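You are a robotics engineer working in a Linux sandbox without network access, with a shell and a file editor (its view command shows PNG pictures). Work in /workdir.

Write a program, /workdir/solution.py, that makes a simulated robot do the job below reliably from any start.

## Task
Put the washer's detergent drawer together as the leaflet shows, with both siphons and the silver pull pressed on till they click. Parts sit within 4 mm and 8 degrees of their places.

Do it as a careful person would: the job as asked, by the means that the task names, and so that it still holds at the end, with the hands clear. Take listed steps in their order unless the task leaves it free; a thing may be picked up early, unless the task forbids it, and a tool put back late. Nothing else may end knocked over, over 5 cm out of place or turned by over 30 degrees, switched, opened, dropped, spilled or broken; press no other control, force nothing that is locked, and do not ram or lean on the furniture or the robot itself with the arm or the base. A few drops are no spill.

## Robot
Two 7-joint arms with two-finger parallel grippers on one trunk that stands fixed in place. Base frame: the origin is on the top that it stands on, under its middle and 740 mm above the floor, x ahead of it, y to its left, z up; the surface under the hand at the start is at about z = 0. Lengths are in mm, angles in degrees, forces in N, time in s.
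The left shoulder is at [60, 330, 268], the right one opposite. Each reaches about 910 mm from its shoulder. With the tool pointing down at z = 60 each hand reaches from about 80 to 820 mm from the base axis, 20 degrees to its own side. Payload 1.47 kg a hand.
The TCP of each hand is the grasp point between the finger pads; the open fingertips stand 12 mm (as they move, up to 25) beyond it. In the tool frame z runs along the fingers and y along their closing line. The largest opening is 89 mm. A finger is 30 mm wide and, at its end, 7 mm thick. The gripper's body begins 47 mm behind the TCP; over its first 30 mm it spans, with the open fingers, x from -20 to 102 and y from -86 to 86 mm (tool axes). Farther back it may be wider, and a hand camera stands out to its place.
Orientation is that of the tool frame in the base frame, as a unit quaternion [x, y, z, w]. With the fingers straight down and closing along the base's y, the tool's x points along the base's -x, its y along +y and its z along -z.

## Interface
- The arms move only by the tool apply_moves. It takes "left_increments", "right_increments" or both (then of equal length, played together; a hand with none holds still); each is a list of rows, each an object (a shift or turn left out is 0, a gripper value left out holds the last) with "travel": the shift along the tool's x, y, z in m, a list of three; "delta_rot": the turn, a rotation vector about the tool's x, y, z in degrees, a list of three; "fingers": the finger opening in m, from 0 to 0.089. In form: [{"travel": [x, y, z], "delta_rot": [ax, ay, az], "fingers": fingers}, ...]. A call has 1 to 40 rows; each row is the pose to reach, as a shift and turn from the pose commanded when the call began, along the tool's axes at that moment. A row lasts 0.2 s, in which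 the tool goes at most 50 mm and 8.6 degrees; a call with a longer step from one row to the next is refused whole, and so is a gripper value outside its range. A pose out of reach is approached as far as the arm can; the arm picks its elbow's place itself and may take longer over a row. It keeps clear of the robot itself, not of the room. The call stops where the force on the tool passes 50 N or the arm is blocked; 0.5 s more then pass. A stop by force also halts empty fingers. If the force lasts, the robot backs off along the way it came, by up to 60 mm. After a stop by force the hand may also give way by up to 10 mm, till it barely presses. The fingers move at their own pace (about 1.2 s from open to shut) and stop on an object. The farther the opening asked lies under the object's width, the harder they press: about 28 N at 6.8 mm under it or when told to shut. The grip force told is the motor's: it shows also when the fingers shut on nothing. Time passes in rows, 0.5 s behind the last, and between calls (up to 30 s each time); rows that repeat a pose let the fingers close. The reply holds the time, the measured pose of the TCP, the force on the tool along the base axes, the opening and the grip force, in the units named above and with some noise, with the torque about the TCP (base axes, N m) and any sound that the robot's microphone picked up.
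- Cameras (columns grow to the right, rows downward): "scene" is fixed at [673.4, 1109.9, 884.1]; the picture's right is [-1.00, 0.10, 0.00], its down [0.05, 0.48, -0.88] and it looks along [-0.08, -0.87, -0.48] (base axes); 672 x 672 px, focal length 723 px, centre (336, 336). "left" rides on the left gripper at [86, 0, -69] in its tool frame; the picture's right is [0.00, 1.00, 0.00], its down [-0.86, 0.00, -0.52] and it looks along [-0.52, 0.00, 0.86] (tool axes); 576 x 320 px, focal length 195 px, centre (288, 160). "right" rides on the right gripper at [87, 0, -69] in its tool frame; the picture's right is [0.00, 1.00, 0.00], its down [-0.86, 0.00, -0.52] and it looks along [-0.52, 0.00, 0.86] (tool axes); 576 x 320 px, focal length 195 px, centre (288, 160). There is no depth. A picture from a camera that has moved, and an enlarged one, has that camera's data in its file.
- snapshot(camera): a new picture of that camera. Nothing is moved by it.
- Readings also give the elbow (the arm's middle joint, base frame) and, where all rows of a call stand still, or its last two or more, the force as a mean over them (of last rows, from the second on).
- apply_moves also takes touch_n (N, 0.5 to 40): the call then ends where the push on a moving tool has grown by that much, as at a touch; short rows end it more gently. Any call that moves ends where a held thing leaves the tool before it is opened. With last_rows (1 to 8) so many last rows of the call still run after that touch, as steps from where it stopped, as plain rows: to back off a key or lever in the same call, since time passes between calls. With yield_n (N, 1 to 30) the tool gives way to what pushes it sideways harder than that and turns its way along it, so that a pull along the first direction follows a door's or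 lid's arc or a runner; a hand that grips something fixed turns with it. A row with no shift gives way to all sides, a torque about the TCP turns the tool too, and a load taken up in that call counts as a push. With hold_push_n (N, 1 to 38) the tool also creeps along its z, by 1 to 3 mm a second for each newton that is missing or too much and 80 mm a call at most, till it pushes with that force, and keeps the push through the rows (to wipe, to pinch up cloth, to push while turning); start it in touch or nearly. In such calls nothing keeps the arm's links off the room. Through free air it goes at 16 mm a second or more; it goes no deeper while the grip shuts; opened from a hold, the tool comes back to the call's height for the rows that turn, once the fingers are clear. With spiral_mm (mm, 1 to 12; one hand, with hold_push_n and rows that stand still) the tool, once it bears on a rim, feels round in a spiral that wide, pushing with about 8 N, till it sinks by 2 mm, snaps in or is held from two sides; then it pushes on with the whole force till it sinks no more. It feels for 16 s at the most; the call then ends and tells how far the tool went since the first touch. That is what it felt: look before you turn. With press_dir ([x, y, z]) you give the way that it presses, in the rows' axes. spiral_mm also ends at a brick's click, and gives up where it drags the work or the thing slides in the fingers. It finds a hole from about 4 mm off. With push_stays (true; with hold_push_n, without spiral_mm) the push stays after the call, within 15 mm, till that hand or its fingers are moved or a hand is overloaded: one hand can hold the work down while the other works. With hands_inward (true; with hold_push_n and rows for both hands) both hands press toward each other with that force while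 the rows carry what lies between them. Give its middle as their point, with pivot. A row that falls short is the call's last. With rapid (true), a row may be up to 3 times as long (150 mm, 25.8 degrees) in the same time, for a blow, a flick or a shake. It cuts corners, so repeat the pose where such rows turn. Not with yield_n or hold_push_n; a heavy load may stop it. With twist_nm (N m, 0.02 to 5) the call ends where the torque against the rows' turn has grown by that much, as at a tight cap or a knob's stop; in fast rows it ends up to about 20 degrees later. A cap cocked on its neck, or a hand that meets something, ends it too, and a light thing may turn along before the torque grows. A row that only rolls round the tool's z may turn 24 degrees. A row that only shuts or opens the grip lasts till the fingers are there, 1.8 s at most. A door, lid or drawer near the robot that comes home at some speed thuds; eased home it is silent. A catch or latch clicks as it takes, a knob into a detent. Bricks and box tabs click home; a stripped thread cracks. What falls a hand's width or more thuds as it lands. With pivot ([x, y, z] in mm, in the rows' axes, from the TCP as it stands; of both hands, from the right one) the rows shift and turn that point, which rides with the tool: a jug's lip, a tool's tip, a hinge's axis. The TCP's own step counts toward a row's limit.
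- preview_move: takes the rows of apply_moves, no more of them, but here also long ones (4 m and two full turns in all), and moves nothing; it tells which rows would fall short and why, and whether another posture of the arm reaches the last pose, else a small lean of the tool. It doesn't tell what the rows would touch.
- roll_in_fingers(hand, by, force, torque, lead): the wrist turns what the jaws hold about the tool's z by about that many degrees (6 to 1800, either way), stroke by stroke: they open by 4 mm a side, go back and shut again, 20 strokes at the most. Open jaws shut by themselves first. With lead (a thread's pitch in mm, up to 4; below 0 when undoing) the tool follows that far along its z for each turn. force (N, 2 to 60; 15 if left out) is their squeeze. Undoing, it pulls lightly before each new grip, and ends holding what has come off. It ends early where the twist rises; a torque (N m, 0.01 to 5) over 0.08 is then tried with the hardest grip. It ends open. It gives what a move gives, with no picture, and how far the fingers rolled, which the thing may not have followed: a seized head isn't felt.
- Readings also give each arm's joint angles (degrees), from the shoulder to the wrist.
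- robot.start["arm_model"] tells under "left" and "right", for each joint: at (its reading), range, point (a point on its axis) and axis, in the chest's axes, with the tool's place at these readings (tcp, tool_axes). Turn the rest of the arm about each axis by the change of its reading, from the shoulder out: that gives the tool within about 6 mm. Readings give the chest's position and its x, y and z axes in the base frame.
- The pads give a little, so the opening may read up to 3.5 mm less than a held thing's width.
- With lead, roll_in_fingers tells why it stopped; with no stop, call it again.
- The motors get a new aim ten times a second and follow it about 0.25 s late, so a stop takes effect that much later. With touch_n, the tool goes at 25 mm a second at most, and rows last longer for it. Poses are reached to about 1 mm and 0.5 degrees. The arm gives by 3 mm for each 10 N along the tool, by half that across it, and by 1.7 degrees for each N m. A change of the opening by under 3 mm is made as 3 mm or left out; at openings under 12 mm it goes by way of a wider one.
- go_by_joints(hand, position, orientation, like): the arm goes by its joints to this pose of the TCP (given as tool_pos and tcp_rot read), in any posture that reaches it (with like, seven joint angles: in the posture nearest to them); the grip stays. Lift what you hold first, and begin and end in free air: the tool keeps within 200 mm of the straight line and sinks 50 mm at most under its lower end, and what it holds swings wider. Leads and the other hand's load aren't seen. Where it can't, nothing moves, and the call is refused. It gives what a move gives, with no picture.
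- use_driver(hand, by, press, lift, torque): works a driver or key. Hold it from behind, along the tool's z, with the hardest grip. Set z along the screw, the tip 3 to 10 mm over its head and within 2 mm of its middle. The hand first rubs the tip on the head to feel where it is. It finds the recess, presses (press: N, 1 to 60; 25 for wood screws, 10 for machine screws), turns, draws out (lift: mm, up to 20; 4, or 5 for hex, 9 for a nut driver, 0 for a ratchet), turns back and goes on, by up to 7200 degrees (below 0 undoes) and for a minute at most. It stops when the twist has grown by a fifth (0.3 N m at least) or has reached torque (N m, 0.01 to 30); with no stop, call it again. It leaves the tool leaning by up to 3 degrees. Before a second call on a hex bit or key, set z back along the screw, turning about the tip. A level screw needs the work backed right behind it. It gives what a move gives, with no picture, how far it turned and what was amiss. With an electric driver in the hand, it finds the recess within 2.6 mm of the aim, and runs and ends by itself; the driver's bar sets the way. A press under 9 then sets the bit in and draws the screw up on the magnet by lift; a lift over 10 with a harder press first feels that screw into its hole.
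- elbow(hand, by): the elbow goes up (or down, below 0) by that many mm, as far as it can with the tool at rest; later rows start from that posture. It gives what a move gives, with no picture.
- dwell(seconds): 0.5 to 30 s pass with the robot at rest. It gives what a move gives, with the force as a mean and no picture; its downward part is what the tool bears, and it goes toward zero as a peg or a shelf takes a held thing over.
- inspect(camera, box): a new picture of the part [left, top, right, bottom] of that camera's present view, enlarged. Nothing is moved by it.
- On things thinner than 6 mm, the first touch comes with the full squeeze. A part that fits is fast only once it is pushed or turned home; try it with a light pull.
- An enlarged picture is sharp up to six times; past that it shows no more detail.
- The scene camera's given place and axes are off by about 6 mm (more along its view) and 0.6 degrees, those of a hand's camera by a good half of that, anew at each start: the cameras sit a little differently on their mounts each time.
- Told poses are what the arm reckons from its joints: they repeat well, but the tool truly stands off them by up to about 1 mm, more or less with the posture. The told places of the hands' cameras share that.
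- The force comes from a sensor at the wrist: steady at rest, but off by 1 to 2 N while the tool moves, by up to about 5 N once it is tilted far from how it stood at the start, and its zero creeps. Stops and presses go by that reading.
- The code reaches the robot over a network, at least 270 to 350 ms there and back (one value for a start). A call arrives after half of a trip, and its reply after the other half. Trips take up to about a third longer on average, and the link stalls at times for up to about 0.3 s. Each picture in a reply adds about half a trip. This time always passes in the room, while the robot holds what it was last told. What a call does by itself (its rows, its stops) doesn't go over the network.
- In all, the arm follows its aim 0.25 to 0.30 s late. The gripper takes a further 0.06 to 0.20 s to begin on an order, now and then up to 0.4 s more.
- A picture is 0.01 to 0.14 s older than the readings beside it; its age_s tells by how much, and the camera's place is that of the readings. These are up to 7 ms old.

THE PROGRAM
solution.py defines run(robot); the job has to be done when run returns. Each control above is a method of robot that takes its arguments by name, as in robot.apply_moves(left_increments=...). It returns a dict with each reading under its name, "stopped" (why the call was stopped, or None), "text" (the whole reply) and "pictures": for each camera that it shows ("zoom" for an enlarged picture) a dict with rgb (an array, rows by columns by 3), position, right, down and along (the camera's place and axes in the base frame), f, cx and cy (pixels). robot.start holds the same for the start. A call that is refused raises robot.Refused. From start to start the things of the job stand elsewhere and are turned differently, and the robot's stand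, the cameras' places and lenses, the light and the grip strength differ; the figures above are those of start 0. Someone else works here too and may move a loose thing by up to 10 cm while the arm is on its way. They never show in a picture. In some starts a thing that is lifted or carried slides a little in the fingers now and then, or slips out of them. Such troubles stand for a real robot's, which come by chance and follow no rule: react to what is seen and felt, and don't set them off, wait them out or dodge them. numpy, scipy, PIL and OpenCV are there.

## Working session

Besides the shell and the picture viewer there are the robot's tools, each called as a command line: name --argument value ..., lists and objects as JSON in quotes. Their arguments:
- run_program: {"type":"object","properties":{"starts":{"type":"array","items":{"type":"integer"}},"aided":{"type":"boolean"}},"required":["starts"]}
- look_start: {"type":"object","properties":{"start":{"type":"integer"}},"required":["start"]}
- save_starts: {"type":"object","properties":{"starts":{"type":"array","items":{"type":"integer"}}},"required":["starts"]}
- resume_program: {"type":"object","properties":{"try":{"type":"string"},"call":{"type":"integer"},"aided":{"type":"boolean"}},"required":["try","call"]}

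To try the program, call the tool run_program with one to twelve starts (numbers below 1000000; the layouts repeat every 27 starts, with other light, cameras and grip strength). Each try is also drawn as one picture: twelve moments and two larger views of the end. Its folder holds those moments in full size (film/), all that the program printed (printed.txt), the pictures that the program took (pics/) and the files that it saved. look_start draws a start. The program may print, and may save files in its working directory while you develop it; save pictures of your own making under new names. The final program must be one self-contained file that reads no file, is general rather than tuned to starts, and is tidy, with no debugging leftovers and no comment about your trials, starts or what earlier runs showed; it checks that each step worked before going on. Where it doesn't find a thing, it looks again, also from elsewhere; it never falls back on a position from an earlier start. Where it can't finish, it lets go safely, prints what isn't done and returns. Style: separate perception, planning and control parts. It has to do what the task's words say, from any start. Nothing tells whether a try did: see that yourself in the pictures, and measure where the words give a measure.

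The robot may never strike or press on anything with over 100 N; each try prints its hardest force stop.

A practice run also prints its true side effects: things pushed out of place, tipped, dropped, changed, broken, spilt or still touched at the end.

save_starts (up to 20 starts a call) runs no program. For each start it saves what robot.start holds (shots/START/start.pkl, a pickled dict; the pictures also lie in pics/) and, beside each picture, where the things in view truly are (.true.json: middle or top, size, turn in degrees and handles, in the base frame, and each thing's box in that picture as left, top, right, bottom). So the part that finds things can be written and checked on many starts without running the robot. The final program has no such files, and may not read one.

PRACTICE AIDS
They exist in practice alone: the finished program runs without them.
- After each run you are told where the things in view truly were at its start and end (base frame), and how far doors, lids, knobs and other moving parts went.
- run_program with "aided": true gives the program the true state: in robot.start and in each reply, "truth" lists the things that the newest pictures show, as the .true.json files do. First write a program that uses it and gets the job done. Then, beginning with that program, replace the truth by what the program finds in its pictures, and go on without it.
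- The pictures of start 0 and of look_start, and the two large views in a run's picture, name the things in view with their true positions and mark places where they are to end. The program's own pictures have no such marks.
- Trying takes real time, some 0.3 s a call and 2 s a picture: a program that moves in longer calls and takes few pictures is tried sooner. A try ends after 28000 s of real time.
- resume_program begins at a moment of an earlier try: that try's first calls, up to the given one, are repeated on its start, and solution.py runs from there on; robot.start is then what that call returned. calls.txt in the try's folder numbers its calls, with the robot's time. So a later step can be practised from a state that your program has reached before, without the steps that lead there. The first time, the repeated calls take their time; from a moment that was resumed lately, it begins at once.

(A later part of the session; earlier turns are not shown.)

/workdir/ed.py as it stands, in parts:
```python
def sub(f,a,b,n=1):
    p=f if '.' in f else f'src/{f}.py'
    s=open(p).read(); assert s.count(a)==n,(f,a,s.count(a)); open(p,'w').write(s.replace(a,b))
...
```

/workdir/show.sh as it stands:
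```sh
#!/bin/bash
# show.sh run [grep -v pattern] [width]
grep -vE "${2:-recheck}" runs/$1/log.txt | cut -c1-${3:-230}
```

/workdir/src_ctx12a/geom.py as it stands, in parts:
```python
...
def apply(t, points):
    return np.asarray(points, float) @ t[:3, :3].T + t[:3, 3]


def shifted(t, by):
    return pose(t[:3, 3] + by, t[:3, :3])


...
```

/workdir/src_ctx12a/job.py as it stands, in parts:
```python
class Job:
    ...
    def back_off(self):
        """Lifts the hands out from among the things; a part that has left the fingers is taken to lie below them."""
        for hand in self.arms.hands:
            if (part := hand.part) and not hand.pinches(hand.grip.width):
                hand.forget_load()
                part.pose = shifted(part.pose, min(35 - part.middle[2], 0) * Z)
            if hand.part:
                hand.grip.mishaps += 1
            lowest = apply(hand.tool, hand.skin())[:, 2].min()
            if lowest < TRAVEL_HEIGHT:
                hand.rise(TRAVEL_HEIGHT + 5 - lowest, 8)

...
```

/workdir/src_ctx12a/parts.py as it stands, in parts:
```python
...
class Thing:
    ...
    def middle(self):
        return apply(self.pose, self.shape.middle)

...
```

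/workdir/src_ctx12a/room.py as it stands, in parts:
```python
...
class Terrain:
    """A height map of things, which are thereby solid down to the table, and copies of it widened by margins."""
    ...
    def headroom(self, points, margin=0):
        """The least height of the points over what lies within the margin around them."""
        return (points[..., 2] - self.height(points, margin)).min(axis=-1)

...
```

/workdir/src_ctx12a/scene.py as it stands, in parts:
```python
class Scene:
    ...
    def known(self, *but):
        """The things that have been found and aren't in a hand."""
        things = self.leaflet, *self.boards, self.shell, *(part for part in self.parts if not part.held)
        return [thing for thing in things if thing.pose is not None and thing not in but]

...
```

```bash
cd /workdir; python - <<'E'
exec(open('ed.py').read())
sub('job','''                part.pose = shifted(part.pose, min(35 - part.middle[2], 0) * Z)
''','''                fall = Terrain(self.scene.known(part)).headroom(apply(part.pose, part.shape.skin))
                part.pose = shifted(part.pose, -max(fall, 0) * Z)
''')
E
DROPS='pull,cover,teal' SEED=5 python build.py dev; cat src/vision.py | sed -n 1,500p
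```

```text
2651 lines


# ======================================================================================================================
# Perception
# ======================================================================================================================
FAINT_EDGE = 0.04
# How far a guessed pose may be off, in shifts and turns: of a camera's mount, of a part, of a thing flat on the table.
MOUNT_PLAY = (5, 5, 5, 0.5, 0.5, 0.5)
LOOSE = (8, 8, 8, 12, 12, 12)
FLAT = (8, 8, 0.01, 0.01, 0.01, 5)
# Hue, its spread, and the saturations at which a colour begins and is full.
HUES = {"pink": (20, 20, 0.08, 0.2), "purple": (68, 18, 0.1, 0.25), "blue": (138, 22, 0.15, 0.3),
        "teal": (190, 16, 0.15, 0.3), "green": (232, 16, 0.15, 0.35), "yellow": (277, 9, 0.25, 0.5),
        "orange": (298, 12, 0.45, 0.75), "wood": (300, 20, 0.08, 0.18)}
COLOURLESS = {"white", "silver", "dark"}


def _ramp(value, zero, one):
    return np.clip((value - zero) / (one - zero), 0, 1)


class View:
    """A picture from a hand's camera, whose told place is corrected by that hand's `mount`."""

    def __init__(self, picture, hand):
        self.hand, self.tool, self.other_arm = hand, hand.tool, []
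        self.gripper = Thing("gripper", gripper_shape(round(hand.width)), "dark", pose=hand.tool)
        self.loads = [replace(hand.part)] if hand.part else []
        if other := hand.other:
            self.loads.append(Thing("other hand", hand_shape(round(other.width)), "dark", pose=other.tool))
            self.other_arm = [Box(*np.add.outer(ball, (-55, 55))) for ball in other.arm.forward(other.joints)[1][:9]]
        self.f, self.centre = picture["f"], np.array([picture["cx"], picture["cy"]]) - 0.5
        axes = np.array([picture["right"], picture["down"], picture["along"]]).T
        self.told = pose(picture["position"], Rotation.from_matrix(axes).as_matrix())
        self.rgb, self.size = picture["rgb"], np.array(picture["rgb"].shape[1::-1])
        self._masked_with = self._clear = None

    @property
    def camera(self):
        return self.told @ self.hand.mount

    def project(self, points):
        q = apply(inverse(self.camera), points)
        return self.centre + self.f * q[..., :2] / np.maximum(q[..., 2:], 8)

    def depth(self, points):
        return apply(inverse(self.camera), points)[..., 2]

    def grain(self, point):
        """The size of a pixel at this point."""
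        return max(self.depth(point), 40) / self.f

    def _corners(self, points):
        return np.clip(self.project(points), -9000, 9000).round().astype(np.int32)

    def silhouette(self, solids, at, margin):
        mask = np.zeros(self.size[::-1], np.uint8)
        for solid in solids:
            points = apply(at, solid.skin(400.0))
            if self.depth(points).min() < 8:
                points = apply(at, solid.skin(15.0))
                points = points[self.depth(points) > 8]
            if not len(points):
                continue
            hull = cv2.convexHull(self._corners(points))
            cv2.fillConvexPoly(mask, hull, 1)
            cv2.polylines(mask, [hull], True, 1, 1 + 2 * int(margin))
        return mask > 0

    def drawing(self, thing):
        """Where the thing's edges run in the picture."""
        mask = np.zeros(self.size[::-1], np.uint8)
        points, tangents, *_ = thing.shape.visible_edges(apply(inverse(thing.pose), self.camera[:3, 3]))
        ends = points[:, None] + 0.6 * thing.shape.step * np.stack([tangents, -tangents], 1)
        return cv2.polylines(mask, self._corners(apply(thing.pose, ends)), False, 1, 1 + int(self.f / 150)) > 0

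    @property
    def clear(self):
        """Where neither the gripper nor the other arm covers the picture."""
        if self._masked_with is not self.hand.mount:
            covered = self.silhouette(self.gripper.shape.solids, self.tool, 2 + self.f / 100)
            covered |= self.silhouette(self.other_arm, np.eye(4), 0)
            self._masked_with, self._clear = self.hand.mount, ~covered
        return self._clear

    def tones(self):
        return np.log(cv2.GaussianBlur(self.rgb.astype(np.float32), (0, 0), 0.8) + 20)

    def chroma(self):
        """Red and blue against green."""
        return self.tones[..., ::2] - self.tones[..., 1:2]

    def likeness(self, colour):
        """How well each pixel has a colour, from 0 to 1."""
        red, blue = cv2.split(self.chroma() - self.hand.white)
        saturation, hue = cv2.cartToPolar(red, blue, angleInDegrees=True)
        if colour in HUES:
            middle, spread, faint, full = HUES[colour]
            off = np.abs((hue - middle + 180) % 360 - 180)
            return _ramp(off, 1.5 * spread, spread) * _ramp(saturation, faint, full)
        light = self.tones[..., 1] - np.percentile(self.tones[::4, ::4, 1], 60)
        if colour == "dark":
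            return _ramp(light, 0.35, -0.1) * _ramp(saturation, 0.45, 0.2)
        return _ramp(saturation, 0.28, 0.14) * _ramp(light, -0.6, 0.3)

    def grain_lines(self):
        """Each pixel's edge as a vector of twice its angle, so that clutter cancels out in a blur."""
        gx, gy = (cv2.Sobel(self.tones, cv2.CV_32F, *order, scale=1 / 8) for order in ((1, 0), (0, 1)))
        xx, yy, xy = (cv2.transform(a * b, np.ones((1, 3))) for a, b in ((gx, gx), (gy, gy), (gx, gy)))
        return np.dstack([xx - yy, 2 * xy]) / (xx + yy + (2 * FAINT_EDGE) ** 2)[..., None]

    def shows(self, points):
        """Which points lie in the picture and clear of the gripper; at the fingers they may be in front of it."""
        pixels, local = self.project(points), apply(inverse(self.tool), points)
        x, y = np.clip(pixels.round(), 0, self.size - 1).astype(int).T
        clear = self.clear[y, x]
        doubtful = ~clear & (np.abs(local) < (70, 100, 75)).all(axis=1)
        if doubtful.any():
            eye = apply(inverse(self.tool), self.camera[:3, 3])
            clear[doubtful] = ~self.gripper.shape.pierced(eye, local[doubtful] + 1.5 * (X + Z))
            clear[doubtful] &= ~self.gripper.shape.pierced(eye, local[doubtful] - 1.5 * (X + Z))
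        return clear & ((pixels > 2) & (pixels < self.size - 3)).all(axis=1)


def _sample(image, pixels):
    return cv2.remap(image, pixels.astype(np.float32), None, cv2.INTER_LINEAR, borderMode=cv2.BORDER_REPLICATE)


@dataclass
class Match:
    """Points on a thing's edges, their normals in the picture, and how far off and how plain its edges are there."""
    view: View
    points: np.ndarray
    normals: np.ndarray
    offsets: np.ndarray
    strengths: np.ndarray
    outline: np.ndarray


def match_edges(view, shape, at, reach, others):
    """Looks for the picture's edges within about `reach` mm of those that the shape would show at this pose."""
    eye = view.camera[:3, 3]
    points, tangents, outward, outline, index = shape.visible_edges(apply(inverse(at), eye))
    keep = view.shows(apply(at, points))
    for other in (*others, *view.loads):
        if keep.any() and other.shape is not shape:
            local = inverse(other.pose)
            keep[keep] = ~other.shape.pierced(apply(local, eye), apply(local @ at, points[keep]))
    if not keep.any():
        return None
    points, tangents, outward = apply(at, points[keep]), tangents[keep] @ at[:3, :3].T, outward[keep] @ at[:3, :3].T
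    pixels = view.project(points)
    along = unit(view.project(points + 0.1 * tangents) - pixels)
    normals = along[:, ::-1] * (1, -1)
    normals *= np.sign(((view.project(points + 0.1 * outward) - pixels) * normals).sum(1))[:, None]
    sigma = max(reach / view.grain(points.mean(axis=0)), 1.0)
    steps = np.arange(-int(2.5 * sigma + 3), int(2.5 * sigma + 3) + 1)
    lines = pixels[:, None] + steps[:, None] * normals[:, None]
    profiles = sum(_sample(view.tones, lines + k * along[:, None]) for k in (-2.5, 0, 2.5)) / 3
    change, steps = (profiles[:, 2:] - profiles[:, :-2]) / 2, steps[1:-1]
    slope = np.linalg.norm(change, axis=2)
    if shape.pale:
        faces = shape.edges[index[keep], 6:12].reshape(-1, 2, 3) @ at[:3, :3].T
        brighter = ((view.project(points - 0.1 * faces.sum(axis=1) * (1, 1, 0)) - pixels) * normals).sum(1)
        slope *= change.sum(axis=2) * (brighter * (faces[..., 2].max(axis=1) > 0.95))[:, None] >= 0
    peaks = np.zeros_like(slope)
    peaks[:, 1:-1] = slope[:, 1:-1] * ((slope[:, 1:-1] >= slope[:, 2:]) & (slope[:, 1:-1] > slope[:, :-2]))
    plain = peaks ** 2 / (peaks ** 2 + FAINT_EDGE ** 2)
    merit = np.sqrt(plain * peaks / (peaks + 0.2)) * np.exp(-0.5 * (steps / sigma) ** 2)
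    best = np.clip(merit.argmax(axis=1), 1, len(steps) - 2)
    rows = np.arange(len(best))
    a, b, c = (slope[rows, best + k] for k in (-1, 0, 1))
    offsets = steps[best] + np.clip(0.5 * (a - c) / np.minimum(a - 2 * b + c, -1e-6), -1, 1)
    return Match(view, points, normals, offsets, plain[rows, best], outline[keep])


def _jacobians(match, pivot):
    """How the edge points move along their normals (in pixels) with a twist of the thing, and of the camera."""
    camera = match.view.camera
    q = apply(inverse(camera), match.points)
    n = match.normals
    g = np.c_[n, -(n * q[:, :2]).sum(1) / q[:, 2]] * match.view.f / q[:, 2:]
    world = g @ camera[:3, :3].T
    return np.c_[world, np.radians(cross(match.points - pivot, world))], -np.c_[g, np.radians(cross(q, g))]


def _solve(jacobian, offsets, weights, noise, stiffness, pull):
    """The step that best explains the offsets, with little heed to those far off, against a Gaussian prior."""
    step = np.zeros(len(pull))
    for _ in range(5):
        heed = weights / (1 + ((offsets - jacobian @ step) / noise) ** 2) ** 2 / noise ** 2
        step = np.linalg.solve(jacobian.T @ (jacobian * heed[:, None]) + stiffness,
                               jacobian.T @ (heed * offsets) + stiffness @ pull)
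    return step


def fit(shape, guess, views, play, reaches, others=(), axes=np.eye(3), hands=(), trust=np.inf):
    """Moves a shape from a guessed pose onto the pictures' edges, and corrects the mounts of `hands` along with it.

    `play` tells how far the guess may be off, in shifts and turns along `axes`. A picture counts as no more than
    `trust` separate measurements.
    """
    at, centre = guess, pose(shape.middle)
    frame = np.kron(np.eye(2), axes)
    stiffness = np.diag(np.r_[np.zeros(6), np.tile(1 / np.array(MOUNT_PLAY) ** 2, len(hands))])
    stiffness[:6, :6] = frame @ np.diag(1 / np.array(play, float) ** 2) @ frame.T
    for reach in reaches:
        matches = [m for m in (match_edges(view, shape, at, reach, others) for view in views) if m]
        if not matches:
            break
        pivot, rows, noise = apply(at, shape.middle), [], []
        for m in matches:
            by_thing, by_camera = _jacobians(m, pivot)
            rows.append(np.hstack([by_thing] + [by_camera * (hand is m.view.hand) for hand in hands]))
            noise.append(np.full(len(by_thing), np.hypot(0.8 * reach / m.view.grain(pivot), 0.7)))
        pull = np.concatenate([twist_between(at @ centre, guess @ centre)]
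                              + [twist_between(np.eye(4), inverse(hand.mount)) for hand in hands])
        weights = np.concatenate([m.strengths * min(0.3, trust / (m.strengths.sum() + 1)) for m in matches])
        step = _solve(np.vstack(rows), np.concatenate([m.offsets for m in matches]), weights, np.concatenate(noise),
                      stiffness, pull)
        at = nudged(at @ centre, step[:6]) @ inverse(centre)
        for hand, twist in zip(hands, step[6:].reshape(-1, 6)):
            hand.mount = hand.mount @ nudged(np.eye(4), twist)
    return at


def support(shape, at, views, others=(), reach=0.5):
    """The share of the shape's edges in view that the pictures bear out, and how many samples were in view."""
    hits, weights = 0.0, 0.0
    for view in views:
        m = match_edges(view, shape, at, reach, others)
        if m:
            sigma = np.hypot(reach / view.grain(m.points.mean(axis=0)), 0.6)
            weight = np.where(m.outline, 1.0, 0.5)
            hits += (weight * m.strengths * np.exp(-0.5 * (m.offsets / sigma) ** 2)).sum()
            weights += weight.sum()
    return hits / (weights + 5), weights


def _blur(layers, sigma):
    """Blurred maps of edge vectors with the colour's gradient, and of colour with openness; and their shrinkage."""
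    shrink = 2 ** int(np.clip(np.log2(sigma / 1.5), 0, 4))
    small = cv2.resize(layers, None, fx=1 / shrink, fy=1 / shrink, interpolation=cv2.INTER_AREA)
    small = cv2.GaussianBlur(small, (0, 0), sigma / shrink)
    lines = small[..., :2] * max(1.0, 0.7 * sigma)
    lines /= np.maximum(np.hypot(lines[..., :1], lines[..., 1:]), 1)
    colour = small[..., 2] / np.maximum(small[..., 3], 0.05)
    slope = [-2.5 * sigma / shrink * g * small[..., 3] for g in np.gradient(colour)[::-1]]
    return np.dstack([lines] + slope).astype(np.float32), small[..., 2:].copy(), shrink


class Probe:
    """Scores many poses of a thing at once, by blurred maps of the pictures' edges and of the thing's colour."""

    def __init__(self, thing, views, others):
        self.thing, self.views, self.maps = thing, views, [{} for _ in views]
        shape = thing.shape
        seen = np.zeros(len(shape.edges))
        for rest, (a, b) in itertools.product(thing.rests, ((0, 0.1), (1, 0.3), (-1, -0.3), (0.3, -1), (-0.3, 1))):
            seen[shape.visible_edges(shape.middle + 900 * rest.T @ (0.7 * a, 0.7 * b, 1))[4]] += 1
        rng = np.random.default_rng(0)
        often = np.argsort(rng.random(len(seen)) ** (1 / (seen + 1e-6)))[-int(70 + shape.radius):]
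        e, self.coarse = np.vstack([shape.edges[often], *shape.stripes]), len(often)
        tangents, n1, n2, self.sides = e[:, 3:6], e[:, 6:9], e[:, 9:12], e[:, 13].astype(np.float32)
        points = e[:, :3] + 0.7 * e[:, 12:13] * (n1 + n2) * (self.sides == 0)[:, None]
        bulge = ((shape.skin @ unit(n1 + n2).T).max(axis=0) - (points * unit(n1 + n2)).sum(1))
        self.on_hull = ((bulge < 4) | (self.sides != 0)).astype(np.float32)
        self.limbs = (e[:, 12] * self.sides).astype(np.float32)
        self.points = np.c_[points, np.ones(len(e))].T.astype(np.float32)
        self.lines = np.c_[cross(points, tangents), tangents].T.astype(np.float32)
        self.faces = [np.c_[n, -(n * points).sum(1)].T.astype(np.float32) for n in (n1, n2, cross(n1 + n2, tangents))]
        body = shape.skin[rng.choice(len(shape.skin), 24)]
        self.body = np.c_[shape.middle + 0.9 * (body - shape.middle), np.ones(24)].T.astype(np.float32)
        self.layers = [self._layers(view, others) for view in views]

    def _layers(self, view, others):
        """Maps of the edges and the colour that no known thing accounts for, and of where the thing could show."""
        free, edges, colour = view.clear.copy(), view.grain_lines(), view.likeness(self.thing.colour)
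        for other in (t for t in (*others, *view.loads) if t.shape is not self.thing.shape):
            colours, may_hold_it = {other.colour, self.thing.colour}, other.name == "shell" and self.thing.carried
            if other.name == "leaflet" or other in view.loads or colours == {"wood"}:
                free &= ~view.silhouette(other.shape.solids, other.pose, 1)
            elif len(colours) == 1 or (colours <= COLOURLESS and not may_hold_it):
                colour *= ~view.silhouette(other.shape.solids, other.pose, 1)
            if other.colour != "wood" or self.thing.carried:
                edges *= ~view.drawing(other)[..., None]
        return np.dstack([edges, colour, np.ones(free.shape, np.float32)]) * free[..., None]

    def _blurred(self, k, sigma):
        """A view's maps at about this blur; the last two are kept."""
        sigma, kept = 1.3 ** round(np.log(max(sigma, 1.0)) / np.log(1.3)), self.maps[k]
        kept[sigma] = kept.pop(sigma, None) or _blur(self.layers[k], sigma)
        if len(kept) > 2:
            del kept[next(iter(kept))]
        return kept[sigma]

    def _pixels(self, view, q, shrink):
        scale = view.f / shrink / np.maximum(q[:, 2], 30)
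        cx, cy = ((view.centre + 0.5) / shrink - 0.5).tolist()
        return q[:, 0] * scale + cx, q[:, 1] * scale + cy, scale

    def _view_sums(self, k, poses, blur):
        view = self.views[k]
        local = (inverse(view.camera) @ poses)[:, :3].astype(np.float32)
        rot, shift = local[..., :3], local[..., 3]
        grain = max(np.median(shift[:, 2]), 60) / view.f
        lines, colours, shrink = self._blurred(k, blur / grain)
        x, y, scale = self._pixels(view, (local.reshape(-1, 4) @ self.points).reshape(len(poses), 3, -1), shrink)
        skew = cross(shift[:, None], rot.transpose(0, 2, 1)).transpose(0, 2, 1)
        nx, ny = (np.c_[rot[:, i], skew[:, i]] @ self.lines for i in (0, 1))
        norm = 1 / (np.hypot(nx, ny) + 1e-3)
        nx, ny = nx * norm, ny * norm
        eye = np.c_[-np.einsum("nij,ni->nj", rot, shift), np.ones(len(poses), np.float32)]
        f1, f2, outward = (eye @ face for face in self.faces)
        limb = self.sides != 0
        x, y = x + nx * self.limbs * scale, y + ny * self.limbs * scale
        found = cv2.remap(lines, x, y, cv2.INTER_LINEAR)
        free = cv2.remap(colours, x, y, cv2.INTER_LINEAR)[..., 1]
        shown, rim = limb | (f1 > 0) | (f2 > 0), (limb | (f1 * f2 < 0)) * self.on_hull
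        agree = (found[..., 0] * (nx * nx - ny * ny) + found[..., 1] * 2 * nx * ny) * shown
        contrast = (found[..., 2] * nx + found[..., 3] * ny) * np.where(limb, self.sides, np.sign(outward)) * rim
        x, y, _ = self._pixels(view, (local.reshape(-1, 4) @ self.body).reshape(len(poses), 3, -1), shrink)
        fill = cv2.remap(colours, x, y, cv2.INTER_LINEAR)
        resolved = slice(self.coarse if grain > 1.1 else None)
        return np.array([[a[:, resolved].mean(axis=1) for a in sums] for sums in (
            (agree, contrast, fill[..., 0]), (free * shown + 0.07, free * rim + 0.03, fill[..., 1] + 0.1))])

    def scores(self, poses, blur):
        sums = np.zeros((2, 3, len(poses)))
        middles = poses[:, :3, :3] @ self.thing.shape.middle + poses[:, :3, 3]
        for k, view in enumerate(self.views):
            beyond = (np.abs(view.project(middles) - view.size / 2) - view.size / 2).max(axis=1)
            shown = np.flatnonzero(beyond < 0.5 * self.thing.shape.radius * view.f / 300)
            for rows in np.array_split(shown, len(shown) // 800 + 1) if len(shown) else ():
                sums[..., rows] += self._view_sums(k, poses[rows], blur)
        heed = (0.8, 0.1, 0.1) if self.thing.colour in ("silver", "dark") else (0.45, 0.3, 0.25)
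        doubt = np.array([[0.3], [0.12], [0.5]]) * max(1, len(self.views) / 5)
        sunk = np.maximum(-3 - (poses[:, 2].astype(np.float32) @ self.points).min(axis=1), 0)
        return heed @ (sums[0] / (sums[1] + doubt)) - sunk / 80

    def tint(self, at):
        """How much of the thing's colour shows where the upper half of it would be."""
        points = apply(at, self.body[:3].T)
        points = points[points[:, 2] >= np.median(points[:, 2])]
        sums = sum(_sample(layers, view.project(points)[None])[0, view.shows(points), 2:].sum(axis=0)
                   for view, layers in zip(self.views, self.layers))
        return sums[0] / (sums[1] + 1)

    def interest(self, points):
        """How much of the thing's colour, with edges to it, shows around each point."""
        total, seen = np.zeros(len(points)), np.full(len(points), 0.5)
        for view, layers in zip(self.views, self.layers):
            near = cv2.dilate(layers[..., 2].copy(), np.ones((3, 3), np.uint8))
            marks = np.dstack([np.hypot(layers[..., 0], layers[..., 1]) * near, layers[..., 3]])
            pixels = view.project(points)
            inside = view.shows(points)
            if inside.any():
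                size = 3 + int(1.6 * self.thing.shape.radius / view.grain(points[inside].mean(axis=0)))
                x, y = pixels[inside].astype(int).T
                marks = cv2.blur(marks, (size, size))[y, x]
                total[inside] += marks[:, 0]
                seen[inside] += marks[:, 1]
        return total / seen

    def climb(self, poses, blur, freedoms):
        """One step uphill for each pose, in those of its shifts and turns that are free."""
        middle, rows = self.thing.shape.middle, np.arange(len(poses))
        stride = 0.6 * blur * np.repeat([1, np.degrees(1.4 / self.thing.shape.radius)], 3)

        def moved(steps):
            twists = steps * stride
            out = np.repeat(poses[:, None], steps.shape[1], axis=1)
            spins = Rotation.from_rotvec(twists[..., 3:].reshape(-1, 3), degrees=True).as_matrix()
            out[..., :3, :3] = spins.reshape(len(poses), -1, 3, 3) @ out[..., :3, :3]
            out[..., :3, 3] += twists[..., :3] + (poses[:, None, :3, :3] - out[..., :3, :3]) @ middle
            return out, self.scores(out.reshape(-1, 4, 4), blur).reshape(len(poses), -1)

        axes = np.eye(6)[list(freedoms)]
        near, near_scores = moved(np.tile(np.vstack([axes, -axes]), (len(poses), 1, 1)))
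        uphill = unit((near_scores[:, :len(axes)] - near_scores[:, len(axes):]) @ axes)
        far, far_scores = moved(uphill[:, None] * np.array([0, 0.5, 1.2, 2.2])[:, None])
        scores = np.c_[near_scores, far_scores]
        best = scores.argmax(axis=1)
        return np.concatenate([near, far], axis=1)[rows, best], scores[rows, best]


def _distinct(thing, poses, scores, apart, count):
    """The best poses that differ from each other in place or turn."""
    order = np.argsort(-scores)[:4000]
    poses, kept = poses[order], []
    middles = poses[:, :3, :3] @ thing.shape.middle + poses[:, :3, 3]
    while len(poses) and len(kept) < count:
        kept.append(poses[0])
        axis, roll = poses[:, :3, 2] @ poses[0, :3, 2], poses[:, :3, 0] @ poses[0, :3, 0]
        roll = roll if thing.twins == 1 else np.abs(roll) if thing.twins == 2 else axis
        other = (np.linalg.norm(middles - middles[0], axis=1) > apart) | (np.minimum(axis, roll) < 0.92)
        poses, middles = poses[other], middles[other]
    return np.array(kept)


def _laid(thing, at, floors):
    """The pose eased into the nearest way of lying, on each of the floors."""
    rot = thing.eased(at)
    level = pose(apply(at, thing.shape.middle) - rot @ thing.shape.middle, rot)
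    lowest = apply(level, thing.shape.skin)[:, 2].min()
    return [shifted(level, (floor - lowest) * Z) for floor in floors if abs(floor - lowest) < 7]


def _off_support(points, known):
    """How deep the points reach into the table or a board, or how far they float, beyond a small error."""
    floor = np.zeros(len(points))
    for board in (t for t in known if t.colour == "wood"):
        floor[(np.abs(apply(inverse(board.pose), points)[:, :2]) < board.shape.high[:2] - 4).all(axis=1)] = BOARD_TOP
    height = (points[:, 2] - floor).min()
    if height < 4:
        return max(-height - 2.5, 0)
    return max(min([height] + [t.shape.distance(apply(inverse(t.pose), points)).min() for t in known]) - 4, 0)


def _peaks(probe, starts, blur, freedoms, count):
    """The poses that the probe rates best after climbing from the most promising starts."""
    poses = _distinct(probe.thing, starts, probe.scores(starts, blur), 2.2 * blur, 24 + 2 * count)
    for shrink, spare in ((1, 4), (0.7, 2.2), (0.5, 1), (0.35, 0.4), (0.22, 0)):
        for _ in range(3):
            poses, scores = probe.climb(poses, shrink * blur, freedoms)
        scores += 0.7 * probe.scores(poses, blur)
        poses = _distinct(probe.thing, poses, scores, blur, int(count + max(count, 8) * spare))
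    return list(poses)


def _candidates(probe, cells, ways, blur, freedoms, count):
    """The poses that the probe rates best, starting from each way of lying on each cell."""
    thing, shape, starts = probe.thing, probe.thing.shape, []
    for way in ways:
        sweep = 360 / thing.twins if abs(way[2, 2]) > 0.99 else 360
        lift = ((shape.middle - shape.skin) @ way[2]).max()
        for yaw in np.arange(0, sweep, np.degrees(1.4 * blur / shape.radius)):
            poses = np.tile(pose(rot=turn(Z, yaw) @ way), (len(cells), 1, 1))
            poses[:, :3, 3] = cells + lift * Z - poses[0, :3, :3] @ shape.middle
            starts.append(poses)
    return _peaks(probe, np.concatenate(starts), blur, freedoms, count)


def search(thing, views, centres, radius, known, floors=(5,), hints=()):
    """The pose of a thing within `radius` of one of the `centres` that the pictures bear out best, and its support."""
    shape, loose, carried, probe = thing.shape, isinstance(thing, Part), thing.carried, Probe(thing, views, known)
    blur = float(np.clip(shape.radius / 7, 4, 14))
    centres = np.atleast_2d(centres)[:, :2]
    spans = [np.arange(along.min() - radius, along.max() + radius + 1, 1.4 * blur) for along in centres.T]
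    cells = np.stack(np.meshgrid(*spans, floors), -1).reshape(-1, 3)
    cells = cells[np.linalg.norm(cells[:, None, :2] - centres, axis=2).min(axis=1) <= radius]
    ghosts = np.reshape(thing.ghosts[-4:] if radius > 150 else (), (-1, 3))

    def haunted(points):
        return (np.linalg.norm((points[..., None, :] - ghosts)[..., :2], axis=-1) < 35).any(axis=-1)

    cells = cells[~haunted(cells)]
    cells[:, 0] = np.maximum(cells[:, 0], 100)  # in front of the robot
    interest = probe.interest(cells + shape.middle[2] * Z)
    order = np.argsort(-interest)
    ends = [min(most, (interest >= share * interest.max()).sum()) for share, most in ((0.4, 2500), (0.2, 5000))]
    cells, faint = cells[order[:ends[0]]], cells[order[ends[0]:ends[1]]]
    poses = _candidates(probe, cells, thing.rests, blur, range(6) if loose else (0, 1, 5), 10 if loose else 5)
    if thing.colour == "silver" and len(faint):  # a mirror may show dark
        poses += _candidates(probe, faint, thing.rests, blur, range(6), 10)
    if carried and radius < 50:  # it may have fallen: each way of lying, and of leaning on something, gets its chance
        for rest in thing.rests:
            poses += _candidates(probe, cells, [rest], blur, (0, 1, 2, 5), 3)
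            poses += _candidates(probe, cells, [turn(axis, 30) @ rest for axis in (X, -X, Y, -Y)], blur, range(6), 2)

    def tried(guess, reaches):
        at = fit(shape, guess, views, LOOSE if loose else FLAT, reaches, known)
        share, count = support(shape, at, views, known)
        rank = (share + probe.scores(at[None], 1.5)[0]) * (count + 1) ** 0.1
        if not loose:
            return rank, at, share
        # Most parts stand upright, few lean on something, and one that is in its seat shows less of itself.
        resting = angle(at[2, :3], thing.eased(at)[2]) < 5
        likely = 0.12 * (at[2, 2] > 0.98) + 0.08 * resting + 0.35 * (carried and thing.engaged(at))
        doubt = _off_support(apply(at, shape.skin), known) / 20 + (thing.colour in HUES) * max(0.4 - probe.tint(at), 0)
        return rank + likely - doubt - haunted(apply(at, shape.middle)), at, share - doubt

    if not loose:
        hints = [pose(at[:3, 3] * (1, 1, 0), turn(Z, yaw_of(at))) for at in hints]
    if carried:
        hints = [*hints, *(thing.base.pose @ pose(thing.seat + k * thing.lead_in / 4 * Z) for k in range(3))]
    results = sorted((tried(guess, (2, 1.4, 1, 0.7, 0.5)) for guess in [*poses, *hints]), key=lambda r: -r[0])
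    if loose:
        best = results[0][1]
        beside = [shifted(best, side * axis * shape.radius / 13) for side in SIDES for axis in best[:3, :3].T]
        results += [tried(guess, (2, 1.4, 1, 0.7, 0.5)) for guess in beside]
        laid = [guess for _, at, _ in results[:3] for guess in _laid(thing, at, (0, BOARD_TOP))]
        results += [tried(guess, (1, 0.7, 0.5, 0.4)) for guess in laid]
    DEBUG[:] = sorted(results, key=lambda r: -r[0])  # dev
    return max(results, key=lambda r: r[0])[1:]
DEBUG = []  # dev
```

run_program --starts '[1004,1022,1019,1008]' --aided true

```text
start 1004: the program ran to its end; ended at 1384 s after 704 calls; force stops 0; side effects: none; picture: runs/036_start1004/film.png
truly, at the start (base frame, mm): detergent drawer shell middle [559.0, -57.0, 20.0], turned -85.0 degrees; teal flap middle [606.0, -248.0, 35.0], turned 93.0 degrees; dark sieve middle [612.0, -348.0, 35.0], turned 93.0 degrees; orange flap middle [615.0, 145.0, 35.0], turned 90.0 degrees; gel cup middle [445.0, 145.0, 32.0], turned 90.0 degrees; slotted cover middle [575.0, 216.0, 19.0], turned -91.0 degrees; release catch middle [572.0, 120.0, 32.0], turned -93.0 degrees; drawer front panel middle [435.0, -308.0, 43.0], turned 93.0 degrees; blue siphon middle [662.0, 204.0, 16.0], turned -79.0 degrees; pink siphon middle [691.0, 166.0, 12.0], turned 9.0 degrees; silver drawer pull middle [510.0, -281.0, 19.0], turned -22.0 degrees; panel board middle [534.0, -303.0, 11.0], turned 93.0 degrees; insert board middle [530.0, 195.0, 11.0], turned 90.0 degrees; detergent drawer leaflet middle [210.0, -3.0, 133.0], turned 84.0 degrees
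truly, at the end (base frame, mm): detergent drawer shell middle [562.0, -58.0, 20.0], turned -85.0 degrees; teal flap middle [520.0, -12.0, 12.0], turned 95.0 degrees; dark sieve middle [627.0, -2.0, 31.0], turned 95.0 degrees; orange flap middle [542.0, -120.0, 31.0], turned 95.0 degrees; gel cup middle [530.0, 196.0, 32.0], turned -60.0 degrees; slotted cover middle [505.0, -73.0, 44.0], turned -85.0 degrees; release catch middle [588.0, -66.0, 28.0], turned -85.0 degrees; drawer front panel middle [443.0, -67.0, 36.0], turned -85.0 degrees; blue siphon middle [641.0, -61.0, 32.0], turned 62.0 degrees; pink siphon middle [622.0, -113.0, 32.0], turned -26.0 degrees; silver drawer pull middle [434.0, -68.0, 60.0], turned -85.0 degrees; panel board middle [534.0, -303.0, 11.0], turned 93.0 degrees
[357] LOST teal flap [518.0, -13.0, 13.0]
[562] LOST gel cup [498.0, -12.0, 113.0]
[704] TRUE worst 211.4 mm gel cup, 104 deg; off: ['teal flap', 'gel cup'] real 1559s

start 1022: the program ran to its end; ended at 1316 s after 738 calls; force stops 0; side effects: none; picture: runs/036_start1022/film.png
truly, at the start (base frame, mm): detergent drawer shell middle [515.0, -84.0, 20.0], turned 89.0 degrees; teal flap middle [604.0, -269.0, 35.0], turned 89.0 degrees; dark sieve middle [603.0, -369.0, 35.0], turned 89.0 degrees; orange flap middle [598.0, 130.0, 35.0], turned 89.0 degrees; gel cup middle [428.0, 134.0, 32.0], turned 89.0 degrees; slotted cover middle [441.0, 234.0, 27.0], turned 89.0 degrees; release catch middle [564.0, 192.0, 32.0], turned 70.0 degrees; drawer front panel middle [429.0, -317.0, 43.0], turned 89.0 degrees; blue siphon middle [538.0, 119.0, 18.0], turned -93.0 degrees; pink siphon middle [490.0, 119.0, 20.0], turned 155.0 degrees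; silver drawer pull middle [671.0, -335.0, 17.0], turned 142.0 degrees; detergent drawer leaflet middle [213.0, -15.0, 133.0], turned 80.0 degrees; insert board middle [515.0, 182.0, 11.0], turned 89.0 degrees
truly, at the end (base frame, mm): detergent drawer shell middle [516.0, -86.0, 20.0], turned 90.0 degrees; teal flap middle [514.0, -135.0, 31.0], turned 91.0 degrees; dark sieve middle [447.0, -136.0, 31.0], turned 90.0 degrees; orange flap middle [542.0, -26.0, 31.0], turned 90.0 degrees; gel cup middle [575.0, -137.0, 28.0], turned -91.0 degrees; slotted cover middle [575.0, -76.0, 44.0], turned 90.0 degrees; release catch middle [492.0, -76.0, 28.0], turned 90.0 degrees; drawer front panel middle [636.0, -87.0, 36.0], turned 90.0 degrees; blue siphon middle [439.0, -75.0, 32.0], turned 49.0 degrees; pink siphon middle [462.0, -26.0, 32.0], turned 97.0 degrees; silver drawer pull middle [645.0, -87.0, 60.0], turned 90.0 degrees; panel board middle [528.0, -318.0, 11.0], turned 89.0 degrees
[738] TRUE worst 2.3 mm silver pull, 2 deg; off: [] real 1453s

start 1019: the program ran to its end; ended at 1352 s after 677 calls; force stops 1, the hardest at 50 N; side effects: none; picture: runs/036_start1019/film.png
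truly, at the start (base frame, mm): detergent drawer shell middle [536.0, -267.0, 20.0], turned 92.0 degrees; teal flap middle [338.0, -315.0, 35.0], turned 6.0 degrees; dark sieve middle [239.0, -326.0, 35.0], turned 6.0 degrees; orange flap middle [738.0, -305.0, 35.0], turned 1.0 degrees; gel cup middle [734.0, -135.0, 32.0], turned 1.0 degrees; slotted cover middle [828.0, -127.0, 26.0], turned 108.0 degrees; release catch middle [698.0, -338.0, 32.0], turned -107.0 degrees; drawer front panel middle [269.0, -148.0, 43.0], turned 6.0 degrees; blue siphon middle [797.0, -187.0, 18.0], turned -152.0 degrees; pink siphon middle [728.0, -265.0, 20.0], turned 43.0 degrees; silver drawer pull middle [165.0, -248.0, 18.0], turned 52.0 degrees; detergent drawer leaflet middle [495.0, 102.0, 133.0], turned -19.0 degrees; insert board middle [786.0, -218.0, 11.0], turned 1.0 degrees; panel board middle [280.0, -246.0, 11.0], turned 6.0 degrees
truly, at the end (base frame, mm): detergent drawer shell middle [535.0, -269.0, 20.0], turned 91.0 degrees; teal flap middle [534.0, -318.0, 31.0], turned 91.0 degrees; dark sieve middle [467.0, -321.0, 31.0], turned 91.0 degrees; orange flap middle [560.0, -207.0, 31.0], turned 91.0 degrees; gel cup middle [595.0, -317.0, 28.0], turned 91.0 degrees; slotted cover middle [594.0, -257.0, 44.0], turned -89.0 degrees; release catch middle [510.0, -259.0, 28.0], turned -89.0 degrees; drawer front panel middle [655.0, -267.0, 36.0], turned 91.0 degrees; blue siphon middle [457.0, -261.0, 32.0], turned 74.0 degrees; pink siphon middle [479.0, -210.0, 32.0], turned -75.0 degrees; silver drawer pull middle [664.0, -266.0, 60.0], turned 91.0 degrees; panel board middle [280.0, -246.0, 11.0], turned 6.0 degrees
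[677] The drawer is put together.
[677] TRUE worst 2.3 mm silver pull, 2 deg; off: [] real 1532s

start 1008: the program ran to its end; ended at 1401 s after 718 calls; force stops 0; side effects: none; picture: runs/036_start1008/film.png
truly, at the start (base frame, mm): detergent drawer shell middle [568.0, -64.0, 20.0], turned 164.0 degrees; teal flap middle [605.0, -270.0, 35.0], turned 90.0 degrees; dark sieve middle [605.0, -370.0, 35.0], turned 90.0 degrees; orange flap middle [615.0, 145.0, 35.0], turned 90.0 degrees; gel cup middle [445.0, 145.0, 32.0], turned 90.0 degrees; slotted cover middle [437.0, 240.0, 27.0], turned 18.0 degrees; release catch middle [690.0, 323.0, 7.0], turned 126.0 degrees; drawer front panel middle [388.0, -434.0, 35.0], turned 134.0 degrees; blue siphon middle [612.0, 215.0, 18.0], turned -149.0 degrees; pink siphon middle [577.0, 148.0, 20.0], turned 61.0 degrees; silver drawer pull middle [544.0, -288.0, 19.0], turned -91.0 degrees; insert board middle [530.0, 195.0, 11.0], turned 90.0 degrees; detergent drawer leaflet middle [201.0, -40.0, 133.0], turned 78.0 degrees; panel board middle [530.0, -320.0, 11.0], turned 90.0 degrees
truly, at the end (base frame, mm): detergent drawer shell middle [570.0, -66.0, 20.0], turned 165.0 degrees; teal flap middle [618.0, -81.0, 31.0], turned 165.0 degrees; dark sieve middle [598.0, -147.0, 31.0], turned 165.0 degrees; orange flap middle [518.0, -26.0, 31.0], turned -15.0 degrees; gel cup middle [633.0, -23.0, 28.0], turned 165.0 degrees; slotted cover middle [575.0, -7.0, 44.0], turned -15.0 degrees; release catch middle [554.0, -87.0, 28.0], turned -15.0 degrees; drawer front panel middle [601.0, 48.0, 36.0], turned 165.0 degrees; blue siphon middle [539.0, -138.0, 32.0], turned 48.0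 degrees; pink siphon middle [497.0, -103.0, 32.0], turned 108.0 degrees; silver drawer pull middle [529.0, -329.0, 19.0], turned 180.0 degrees; detergent drawer leaflet middle [201.0, -40.0, 133.0], turned 78.0 degrees; panel board middle [530.0, -320.0, 11.0], turned 90.0 degrees
[695] LOST silver pull [454.0, -2.0, 176.0]
[718] TRUE worst 394.7 mm silver pull, 180 deg; off: ['silver pull'] real 1723s
```

```bash
cd /workdir; ./show.sh 036_start1004 'recheck|settled|in view' 200 | grep -n "" | sed -n '/CHECKPOINT teal/,/CHECKPOINT front/p' | cut -d: -f2- | head -120
```

```text
[250 v75 548s] CHECKPOINT teal flap real 678s
[260 v78 565s] find teal flap 38 0.82 [2.77 2.77 2.77 2.77] |T d=[ 0.1 0.5 -0.3] tilt 1/0 dyaw 0.4
[262 v80 565s] plan right to seat cost 2.4 grip 0.1 w4 pick tilt 1 camup False open 20 c1.1 | place tilt 0 open 20 drop 0 c1.2
[266 v81 573s] confirm teal flap 0.74 [-0.32 0.29 0.03 0.2 -0.27 0.26] |T d=[-0.4 0.7 -0.3] tilt 0/0 dyaw 0.7
[267 v81 577s] down [-0.16 -0.35 0.2 0.11 -0.05 0.26]
[268 v81 579s] shut 4.10 [ 0.4 0.5 -0.4]
[270 v82 581s] held 0.83 4.10 [-0.13 -0.05 0.03 -0.1 0.5 0.14] |T d=[-0.1 1.4 0.2] tilt 1/0 dyaw 0.6
[277 v82 592s] DROP teal flap swing [-24.25 5.87 133.17]
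[277 v82 592s] PRINT The teal flap: dev drop.
[284 v85 601s] find teal flap 38 0.78 [2.34 2.32 2.32 2.31] |T d=[-0.1 1.2 0.5] tilt 104/104 dyaw -0.5
[284 v85 601s] mark teal flap [2.08 0.13]
[290 v88 613s] confirm teal flap 0.80 [ 0.36 0.14 -0.08 0.02 -0.09 -0.21] |T d=[0.3 1.4 0.3] tilt 105/104 dyaw -0.7
[291 v88 620s] PRINT The teal flap: the fingers missed it.
[299 v91 632s] find teal flap 38 0.79 [2.42 2.42 2.42 2.41] |T d=[-0.1 -0.2 0.1] tilt 76/103 dyaw 0.2
[299 v91 632s] mark teal flap [0.14 3.21]
[305 v94 647s] confirm teal flap 0.74 [-0.07 -0.05 0.07 -0.06 0.3 -0.11] |T d=[-0.2 -0.3 0.3] tilt 104/103 dyaw 0.1
[306 v94 654s] DRAG [-7.97 -0.68 0. ] [-0.02 -0.1 2.35 -0.1 -0.05 -0.03] [ 0.1 -0.1 0.2]
[307 v94 655s] dragged [ 5.68 0.2 2.45 -0.04 0.36 -0.03] [1.8 0.1 4. ]
[316 v97 669s] find teal flap 38 0.76 [2.42 2.42 2.41 2.41] |T d=[-0.1 1.4 0.1] tilt 100/101 dyaw 0.5
[316 v97 669s] mark teal flap [2.97 0.07]
[322 v100 681s] confirm teal flap 0.77 [-0.04 0.02 -0.08 0.02 0.02 0.36] |T d=[-0.1 1.2 0.1] tilt 100/101 dyaw 0.8
[323 v100 688s] DRAG [15.94 1.36 0. ] [-0.49 0.39 -0.33 0.16 0.01 0.09] [0.6 0. 0.6]
[324 v100 690s] dragged [-15.79 -1.21 4.97 0.16 0.01 0.09] [-0.1 0.4 2.7]
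[334 v103 708s] find teal flap 38 0.78 [2.35 2.35 2.35 2.26] |T d=[ 0.3 0. -1. ] tilt 74/105 dyaw -0.3
[334 v103 708s] mark teal flap [0.08 3.6 ]
[340 v106 721s] confirm teal flap 0.79 [-0.54 -0.16 0.17 -0.06 0.21 -0.19] |T d=[-0.3 -0.1 -0.7] tilt 105/105 dyaw -0.5
[341 v106 727s] PRINT The teal flap: the fingers missed it.
[349 v109 740s] find teal flap 38 0.79 [2.44 2.43 2.43 2.43] |T d=[-0.5 1.5 -0.5] tilt 105/105 dyaw -0.2
[349 v109 740s] mark teal flap [4.26 0.11]
[355 v112 754s] confirm teal flap 0.79 [-0.12 -0.05 -0.08 -0.02 -0.08 -0.27] |T d=[-0.6 1.5 -0.7] tilt 105/105 dyaw -0.5
[356 v112 760s] PRINT The teal flap: the fingers missed it.
[357 v112 763s] PRINT LOST teal flap [518.00 -13.00 13.00]
[357 v112 763s] CHECKPOINT dark sieve real 898s
[364 v115 772s] find dark sieve 38 0.82 [2.74 2.74 2.74 2.74] |T d=[-0.1 0.8 -0.2] tilt 0/0 dyaw 0.6
[366 v117 772s] plan right to seat cost 2.4 grip 0.0 w4 pick tilt 0 camup False open 20 c1.0 | place tilt 0 open 20 drop 0 c1.3
[370 v118 782s] confirm dark sieve 0.79 [-0.21 -0.08 -0.07 -0.04 0.43 -0.49] |T d=[-0.1 0.7 -0.2] tilt 0/0 dyaw 0.1
[371 v118 785s] down [ 0.27 -0.08 0.24 0.23 0.19 -0.22]
[372 v118 787s] shut 4.10 [ 0. 0. -0.3]
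[374 v119 789s] held 0.83 4.10 [-0.55 0.21 -0.11 0.21 0.23 -0.01] |T d=[0.5 0.5 1. ] tilt 0/0 dyaw 0.3
[380 v120 799s] held 0.79 4.10 [-0.34 -0.36 -0.24 -0.08 -0.14 0.01] |T d=[0.1 0.5 0.4] tilt 0/1 dyaw -0.4
[381 v121 799s] follow shell 0.75 [-0.63 0.23 -0.03 -0. 0. -0. ] |T d=[-0.5 1. 0.3] tilt 0/0 dyaw -0.1
[384 v122 805s] held 0.76 4.10 [-0.4 0.4 -0.18 -0.05 0.09 0.1 ] |T d=[-0.5 0.3 0. ] tilt 1/0 dyaw -0.5
[385 v123 805s] follow shell 0.78 [ 0.05 -0.13 -0.01 0. 0. 0. ] |T d=[-0.4 0.9 0.3] tilt 0/0 dyaw -0.1
[392 v123 822s] lead 29.91 [-0.1 -0.1 -0.3] [ -0.05 0.07 -29.91 -0.17 -0.04 0.19]
[393 v123 828s] in -0.10 [ 0.2 -0.3 1.2] [-0.06 0.15 0.1 -0. -0.04 0.19]
[396 v124 832s] follow shell 0.75 [-0.34 0.2 -0.06 -0. 0. 0.04] |T d=[-0.7 1.1 0.2] tilt 0/0 dyaw -0.1
[397 v125 832s] glance dark sieve 0.69 [-0.23 0.03 -0.06 0.11 0.24 0.13] |T d=[-0.4 0.8 0. ] tilt 0/1 dyaw 0.0
[397 v125 832s] CHECK dark sieve True [0.12 -0.06 0.30]
[397 v125 832s] CHECKPOINT slotted cover real 979s
[406 v128 849s] find slotted cover 38 0.74 [2.45 2.45 2.45 2.45] |T d=[-0.7 0.1 0. ] tilt 1/0 dyaw 0.5
[408 v130 849s] plan left to seat cost 2.2 grip 0.0 w6 pick tilt 1 camup False open 22 c1.1 | place tilt 0 open 22 drop 0 c1.1
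[412 v131 859s] confirm slotted cover 0.84 [ 0.12 -0.26 -0.05 0.2 -0.15 -0.06] |T d=[-0.6 -0.2 -0. ] tilt 1/0 dyaw 0.4
[413 v131 862s] down [ 0.23 0.12 0.4 0.05 -0.11 -0.13]
[414 v131 864s] shut 6.10 [ 1. -0.1 -0.5]
[416 v132 866s] held 0.69 6.10 [ 0.32 0.34 0.34 0.02 0.22 -0.02] |T d=[0.3 0.3 0.5] tilt 1/0 dyaw 0.6
[422 v133 874s] held 0.81 6.10 [-0.32 0.52 -0.22 -0.14 0.74 -0.23] |T d=[ 0.5 0.2 -0.1] tilt 0/1 dyaw 0.0
[423 v134 874s] follow shell 0.81 [ 0.66 -0.2 0.01 0. 0.01 0.1 ] |T d=[-0.1 0.9 0.3] tilt 0/0 dyaw 0.0
[428 v134 884s] DROP slotted cover near [ 9.36 -57.13 74.32]
[428 v134 884s] PRINT The slotted cover: dev drop.
[438 v137 899s] find slotted cover 38 0.80 [2.71 2.68 2.63 2.55] |T d=[-0.4 1.3 0.4] tilt 0/0 dyaw -0.2
[446 v142 913s] find shell 130 0.67 [2.05 2.05 1.43 1.12] |T d=[-1. 1. -0.] tilt 0/0 dyaw -0.1
[448 v144 913s] CHECKPOINT gel cup real 1060s
[458 v147 935s] find gel cup 38 0.79 [2.82 2.82 2.82 2.82] |T d=[-0.7 0.9 0.2] tilt 1/0 dyaw 0.2
[460 v149 935s] plan left to seat cost 2.5 grip 0.0 w50 pick tilt 1 camup True open 66 c1.1 | place tilt 0 open 66 drop 0 c1.3
[464 v150 945s] confirm gel cup 0.86 [ 0.18 0.28 0.09 -0.12 0.13 -0.19] |T d=[-0.4 1.2 0.2] tilt 0/0 dyaw 0.0
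[465 v150 948s] down [-0.71 0.2 -0.68 -0.01 -0.2 -0.04]
[466 v150 950s] shut 50.00 [ 0.9 -0.3 -0.3]
[468 v151 952s] held 0.69 50.00 [-0.2 0.52 0.31 0.02 -0.25 -0.07] |T d=[0.4 0.9 0. ] tilt 0/0 dyaw 0.1
[472 v152 957s] held 0.71 50.00 [-0.26 0.3 -0.64 -0.1 -0.18 -0.15] |T d=[-0.1 1.5 0.6] tilt 0/1 dyaw 0.1
[473 v153 957s] follow shell 0.82 [ 0.83 -0.02 -0.17 -0. 0.02 0.05] |T d=[-0.1 0.9 -0.2] tilt 0/0 dyaw 0.0
[476 v154 962s] held 0.72 50.00 [-0.12 0.75 -0.71 -0.01 0.06 -0.09] |T d=[0.5 1.6 0.4] tilt 0/1 dyaw 0.0
[477 v155 962s] follow shell 0.79 [ 0.21 -0.16 0.03 0. 0. 0.03] |T d=[ 0.1 0.8 -0.1] tilt 0/0 dyaw 0.0
[480 v155 972s] lead 30.07 [ 1. -0.3 -0.7] [ 0.28 -0.36 -30.07 -0.06 0.03 0. ]
[481 v155 976s] in 12.47 [ 0.7 -0.5 0.4] [ 0.18 -0.62 -12.47 -0.22 0.02 0. ]
[481 v155 976s] PRINT The gel cup: it doesn't find its way in.
[495 v158 1000s] find shell 130 0.66 [2.03 2.03 1.41 1.12] |T d=[-0.9 1.1 0. ] tilt 0/0 dyaw -0.1
[498 v161 1000s] held 0.67 50.00 [ 0.06 0.1 0.13 0.1 -0.3 0. ] |T d=[-0. -0. 0.6] tilt 1/0 dyaw 0.2
[508 v162 1019s] held 0.76 50.00 [-0.16 0.18 -0.84 -0.01 0.21 -0.27] |T d=[ 0.2 -0.6 0.5] tilt 0/0 dyaw 0.1
[509 v163 1019s] follow shell 0.84 [ 0.46 -0.03 0.03 0.01 -0.01 0.09] |T d=[-0.4 1.1 0. ] tilt 0/0 dyaw -0.0
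[512 v164 1025s] held 0.75 50.00 [ 0.29 0.24 -0.91 -0.03 0.29 -0.2 ] |T d=[-0.3 -0. 1.2] tilt 0/1 dyaw 0.7
[513 v165 1025s] follow shell 0.85 [-0.27 -0.28 -0.07 0.01 -0. -0. ] |T d=[-0.7 0.8 -0. ] tilt 0/0 dyaw -0.0
[520 v165 1042s] lead 29.88 [ 1.2 -0.5 -1. ] [ 0.04 -0.19 -29.88 -0.1 0.05 0. ]
[521 v165 1047s] in 12.78 [ 0.7 -0.1 0.2] [ -0.36 0.41 -12.78 -0.1 0.05 0. ]
[521 v165 1047s] PRINT The gel cup: it doesn't find its way in.
[535 v168 1069s] find shell 130 0.69 [2.10 2.10 1.44 1.16] |T d=[-0.8 1.2 0. ] tilt 0/0 dyaw -0.2
[538 v171 1069s] held 0.67 50.00 [-0.44 0.64 0.15 0.18 -0.29 -0.1 ] |T d=[ 0.6 0.1 -0.1] tilt 0/0 dyaw 0.1
[548 v172 1090s] held 0.76 50.00 [ 0.08 0.39 -0.59 -0.07 0.24 -0.12] |T d=[-0.4 -0.2 0.8] tilt 0/0 dyaw -0.1
[549 v173 1090s] follow shell 0.85 [ 0.39 -0.1 -0.03 0.01 -0.01 0.09] |T d=[-0.4 1.1 -0. ] tilt 0/0 dyaw -0.1
[552 v174 1097s] held 0.75 50.00 [ 0.12 0.28 -0.82 -0.09 0.24 -0.16] |T d=[-0.7 -0.7 0.5] tilt 0/0 dyaw -0.1
[553 v175 1097s] follow shell 0.84 [-0.12 0.02 -0. 0.01 -0.01 -0. ] |T d=[-0.6 1.1 -0. ] tilt 0/0 dyaw -0.1
[560 v175 1114s] lead 29.79 [ 1.1 -0.2 -1.2] [ -0.5 -0.2 -29.79 -0.47 -0.03 -0.02]
[561 v175 1119s] in 12.99 [0.8 0. 0. ] [ -0.1 0.1 -12.99 -0.47 -0.03 -0.02]
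[561 v175 1119s] PRINT The gel cup: it doesn't find its way in.
[562 v175 1122s] PRINT LOST gel cup [498.00 -12.00 113.00]
[566 v176 1126s] held 0.71 50.00 [-0.11 0.33 -0.94 0.16 0.23 -0.07] |T d=[-0.1 -0.4 0.4] tilt 0/1 dyaw 0.2
[569 v176 1139s] set down [-0.22 -0.19 -1.29 0.06 0.16 -0.06] [0.8 0. 0.1]
[572 v176 1146s] CHECKPOINT front panel real 1318s
```

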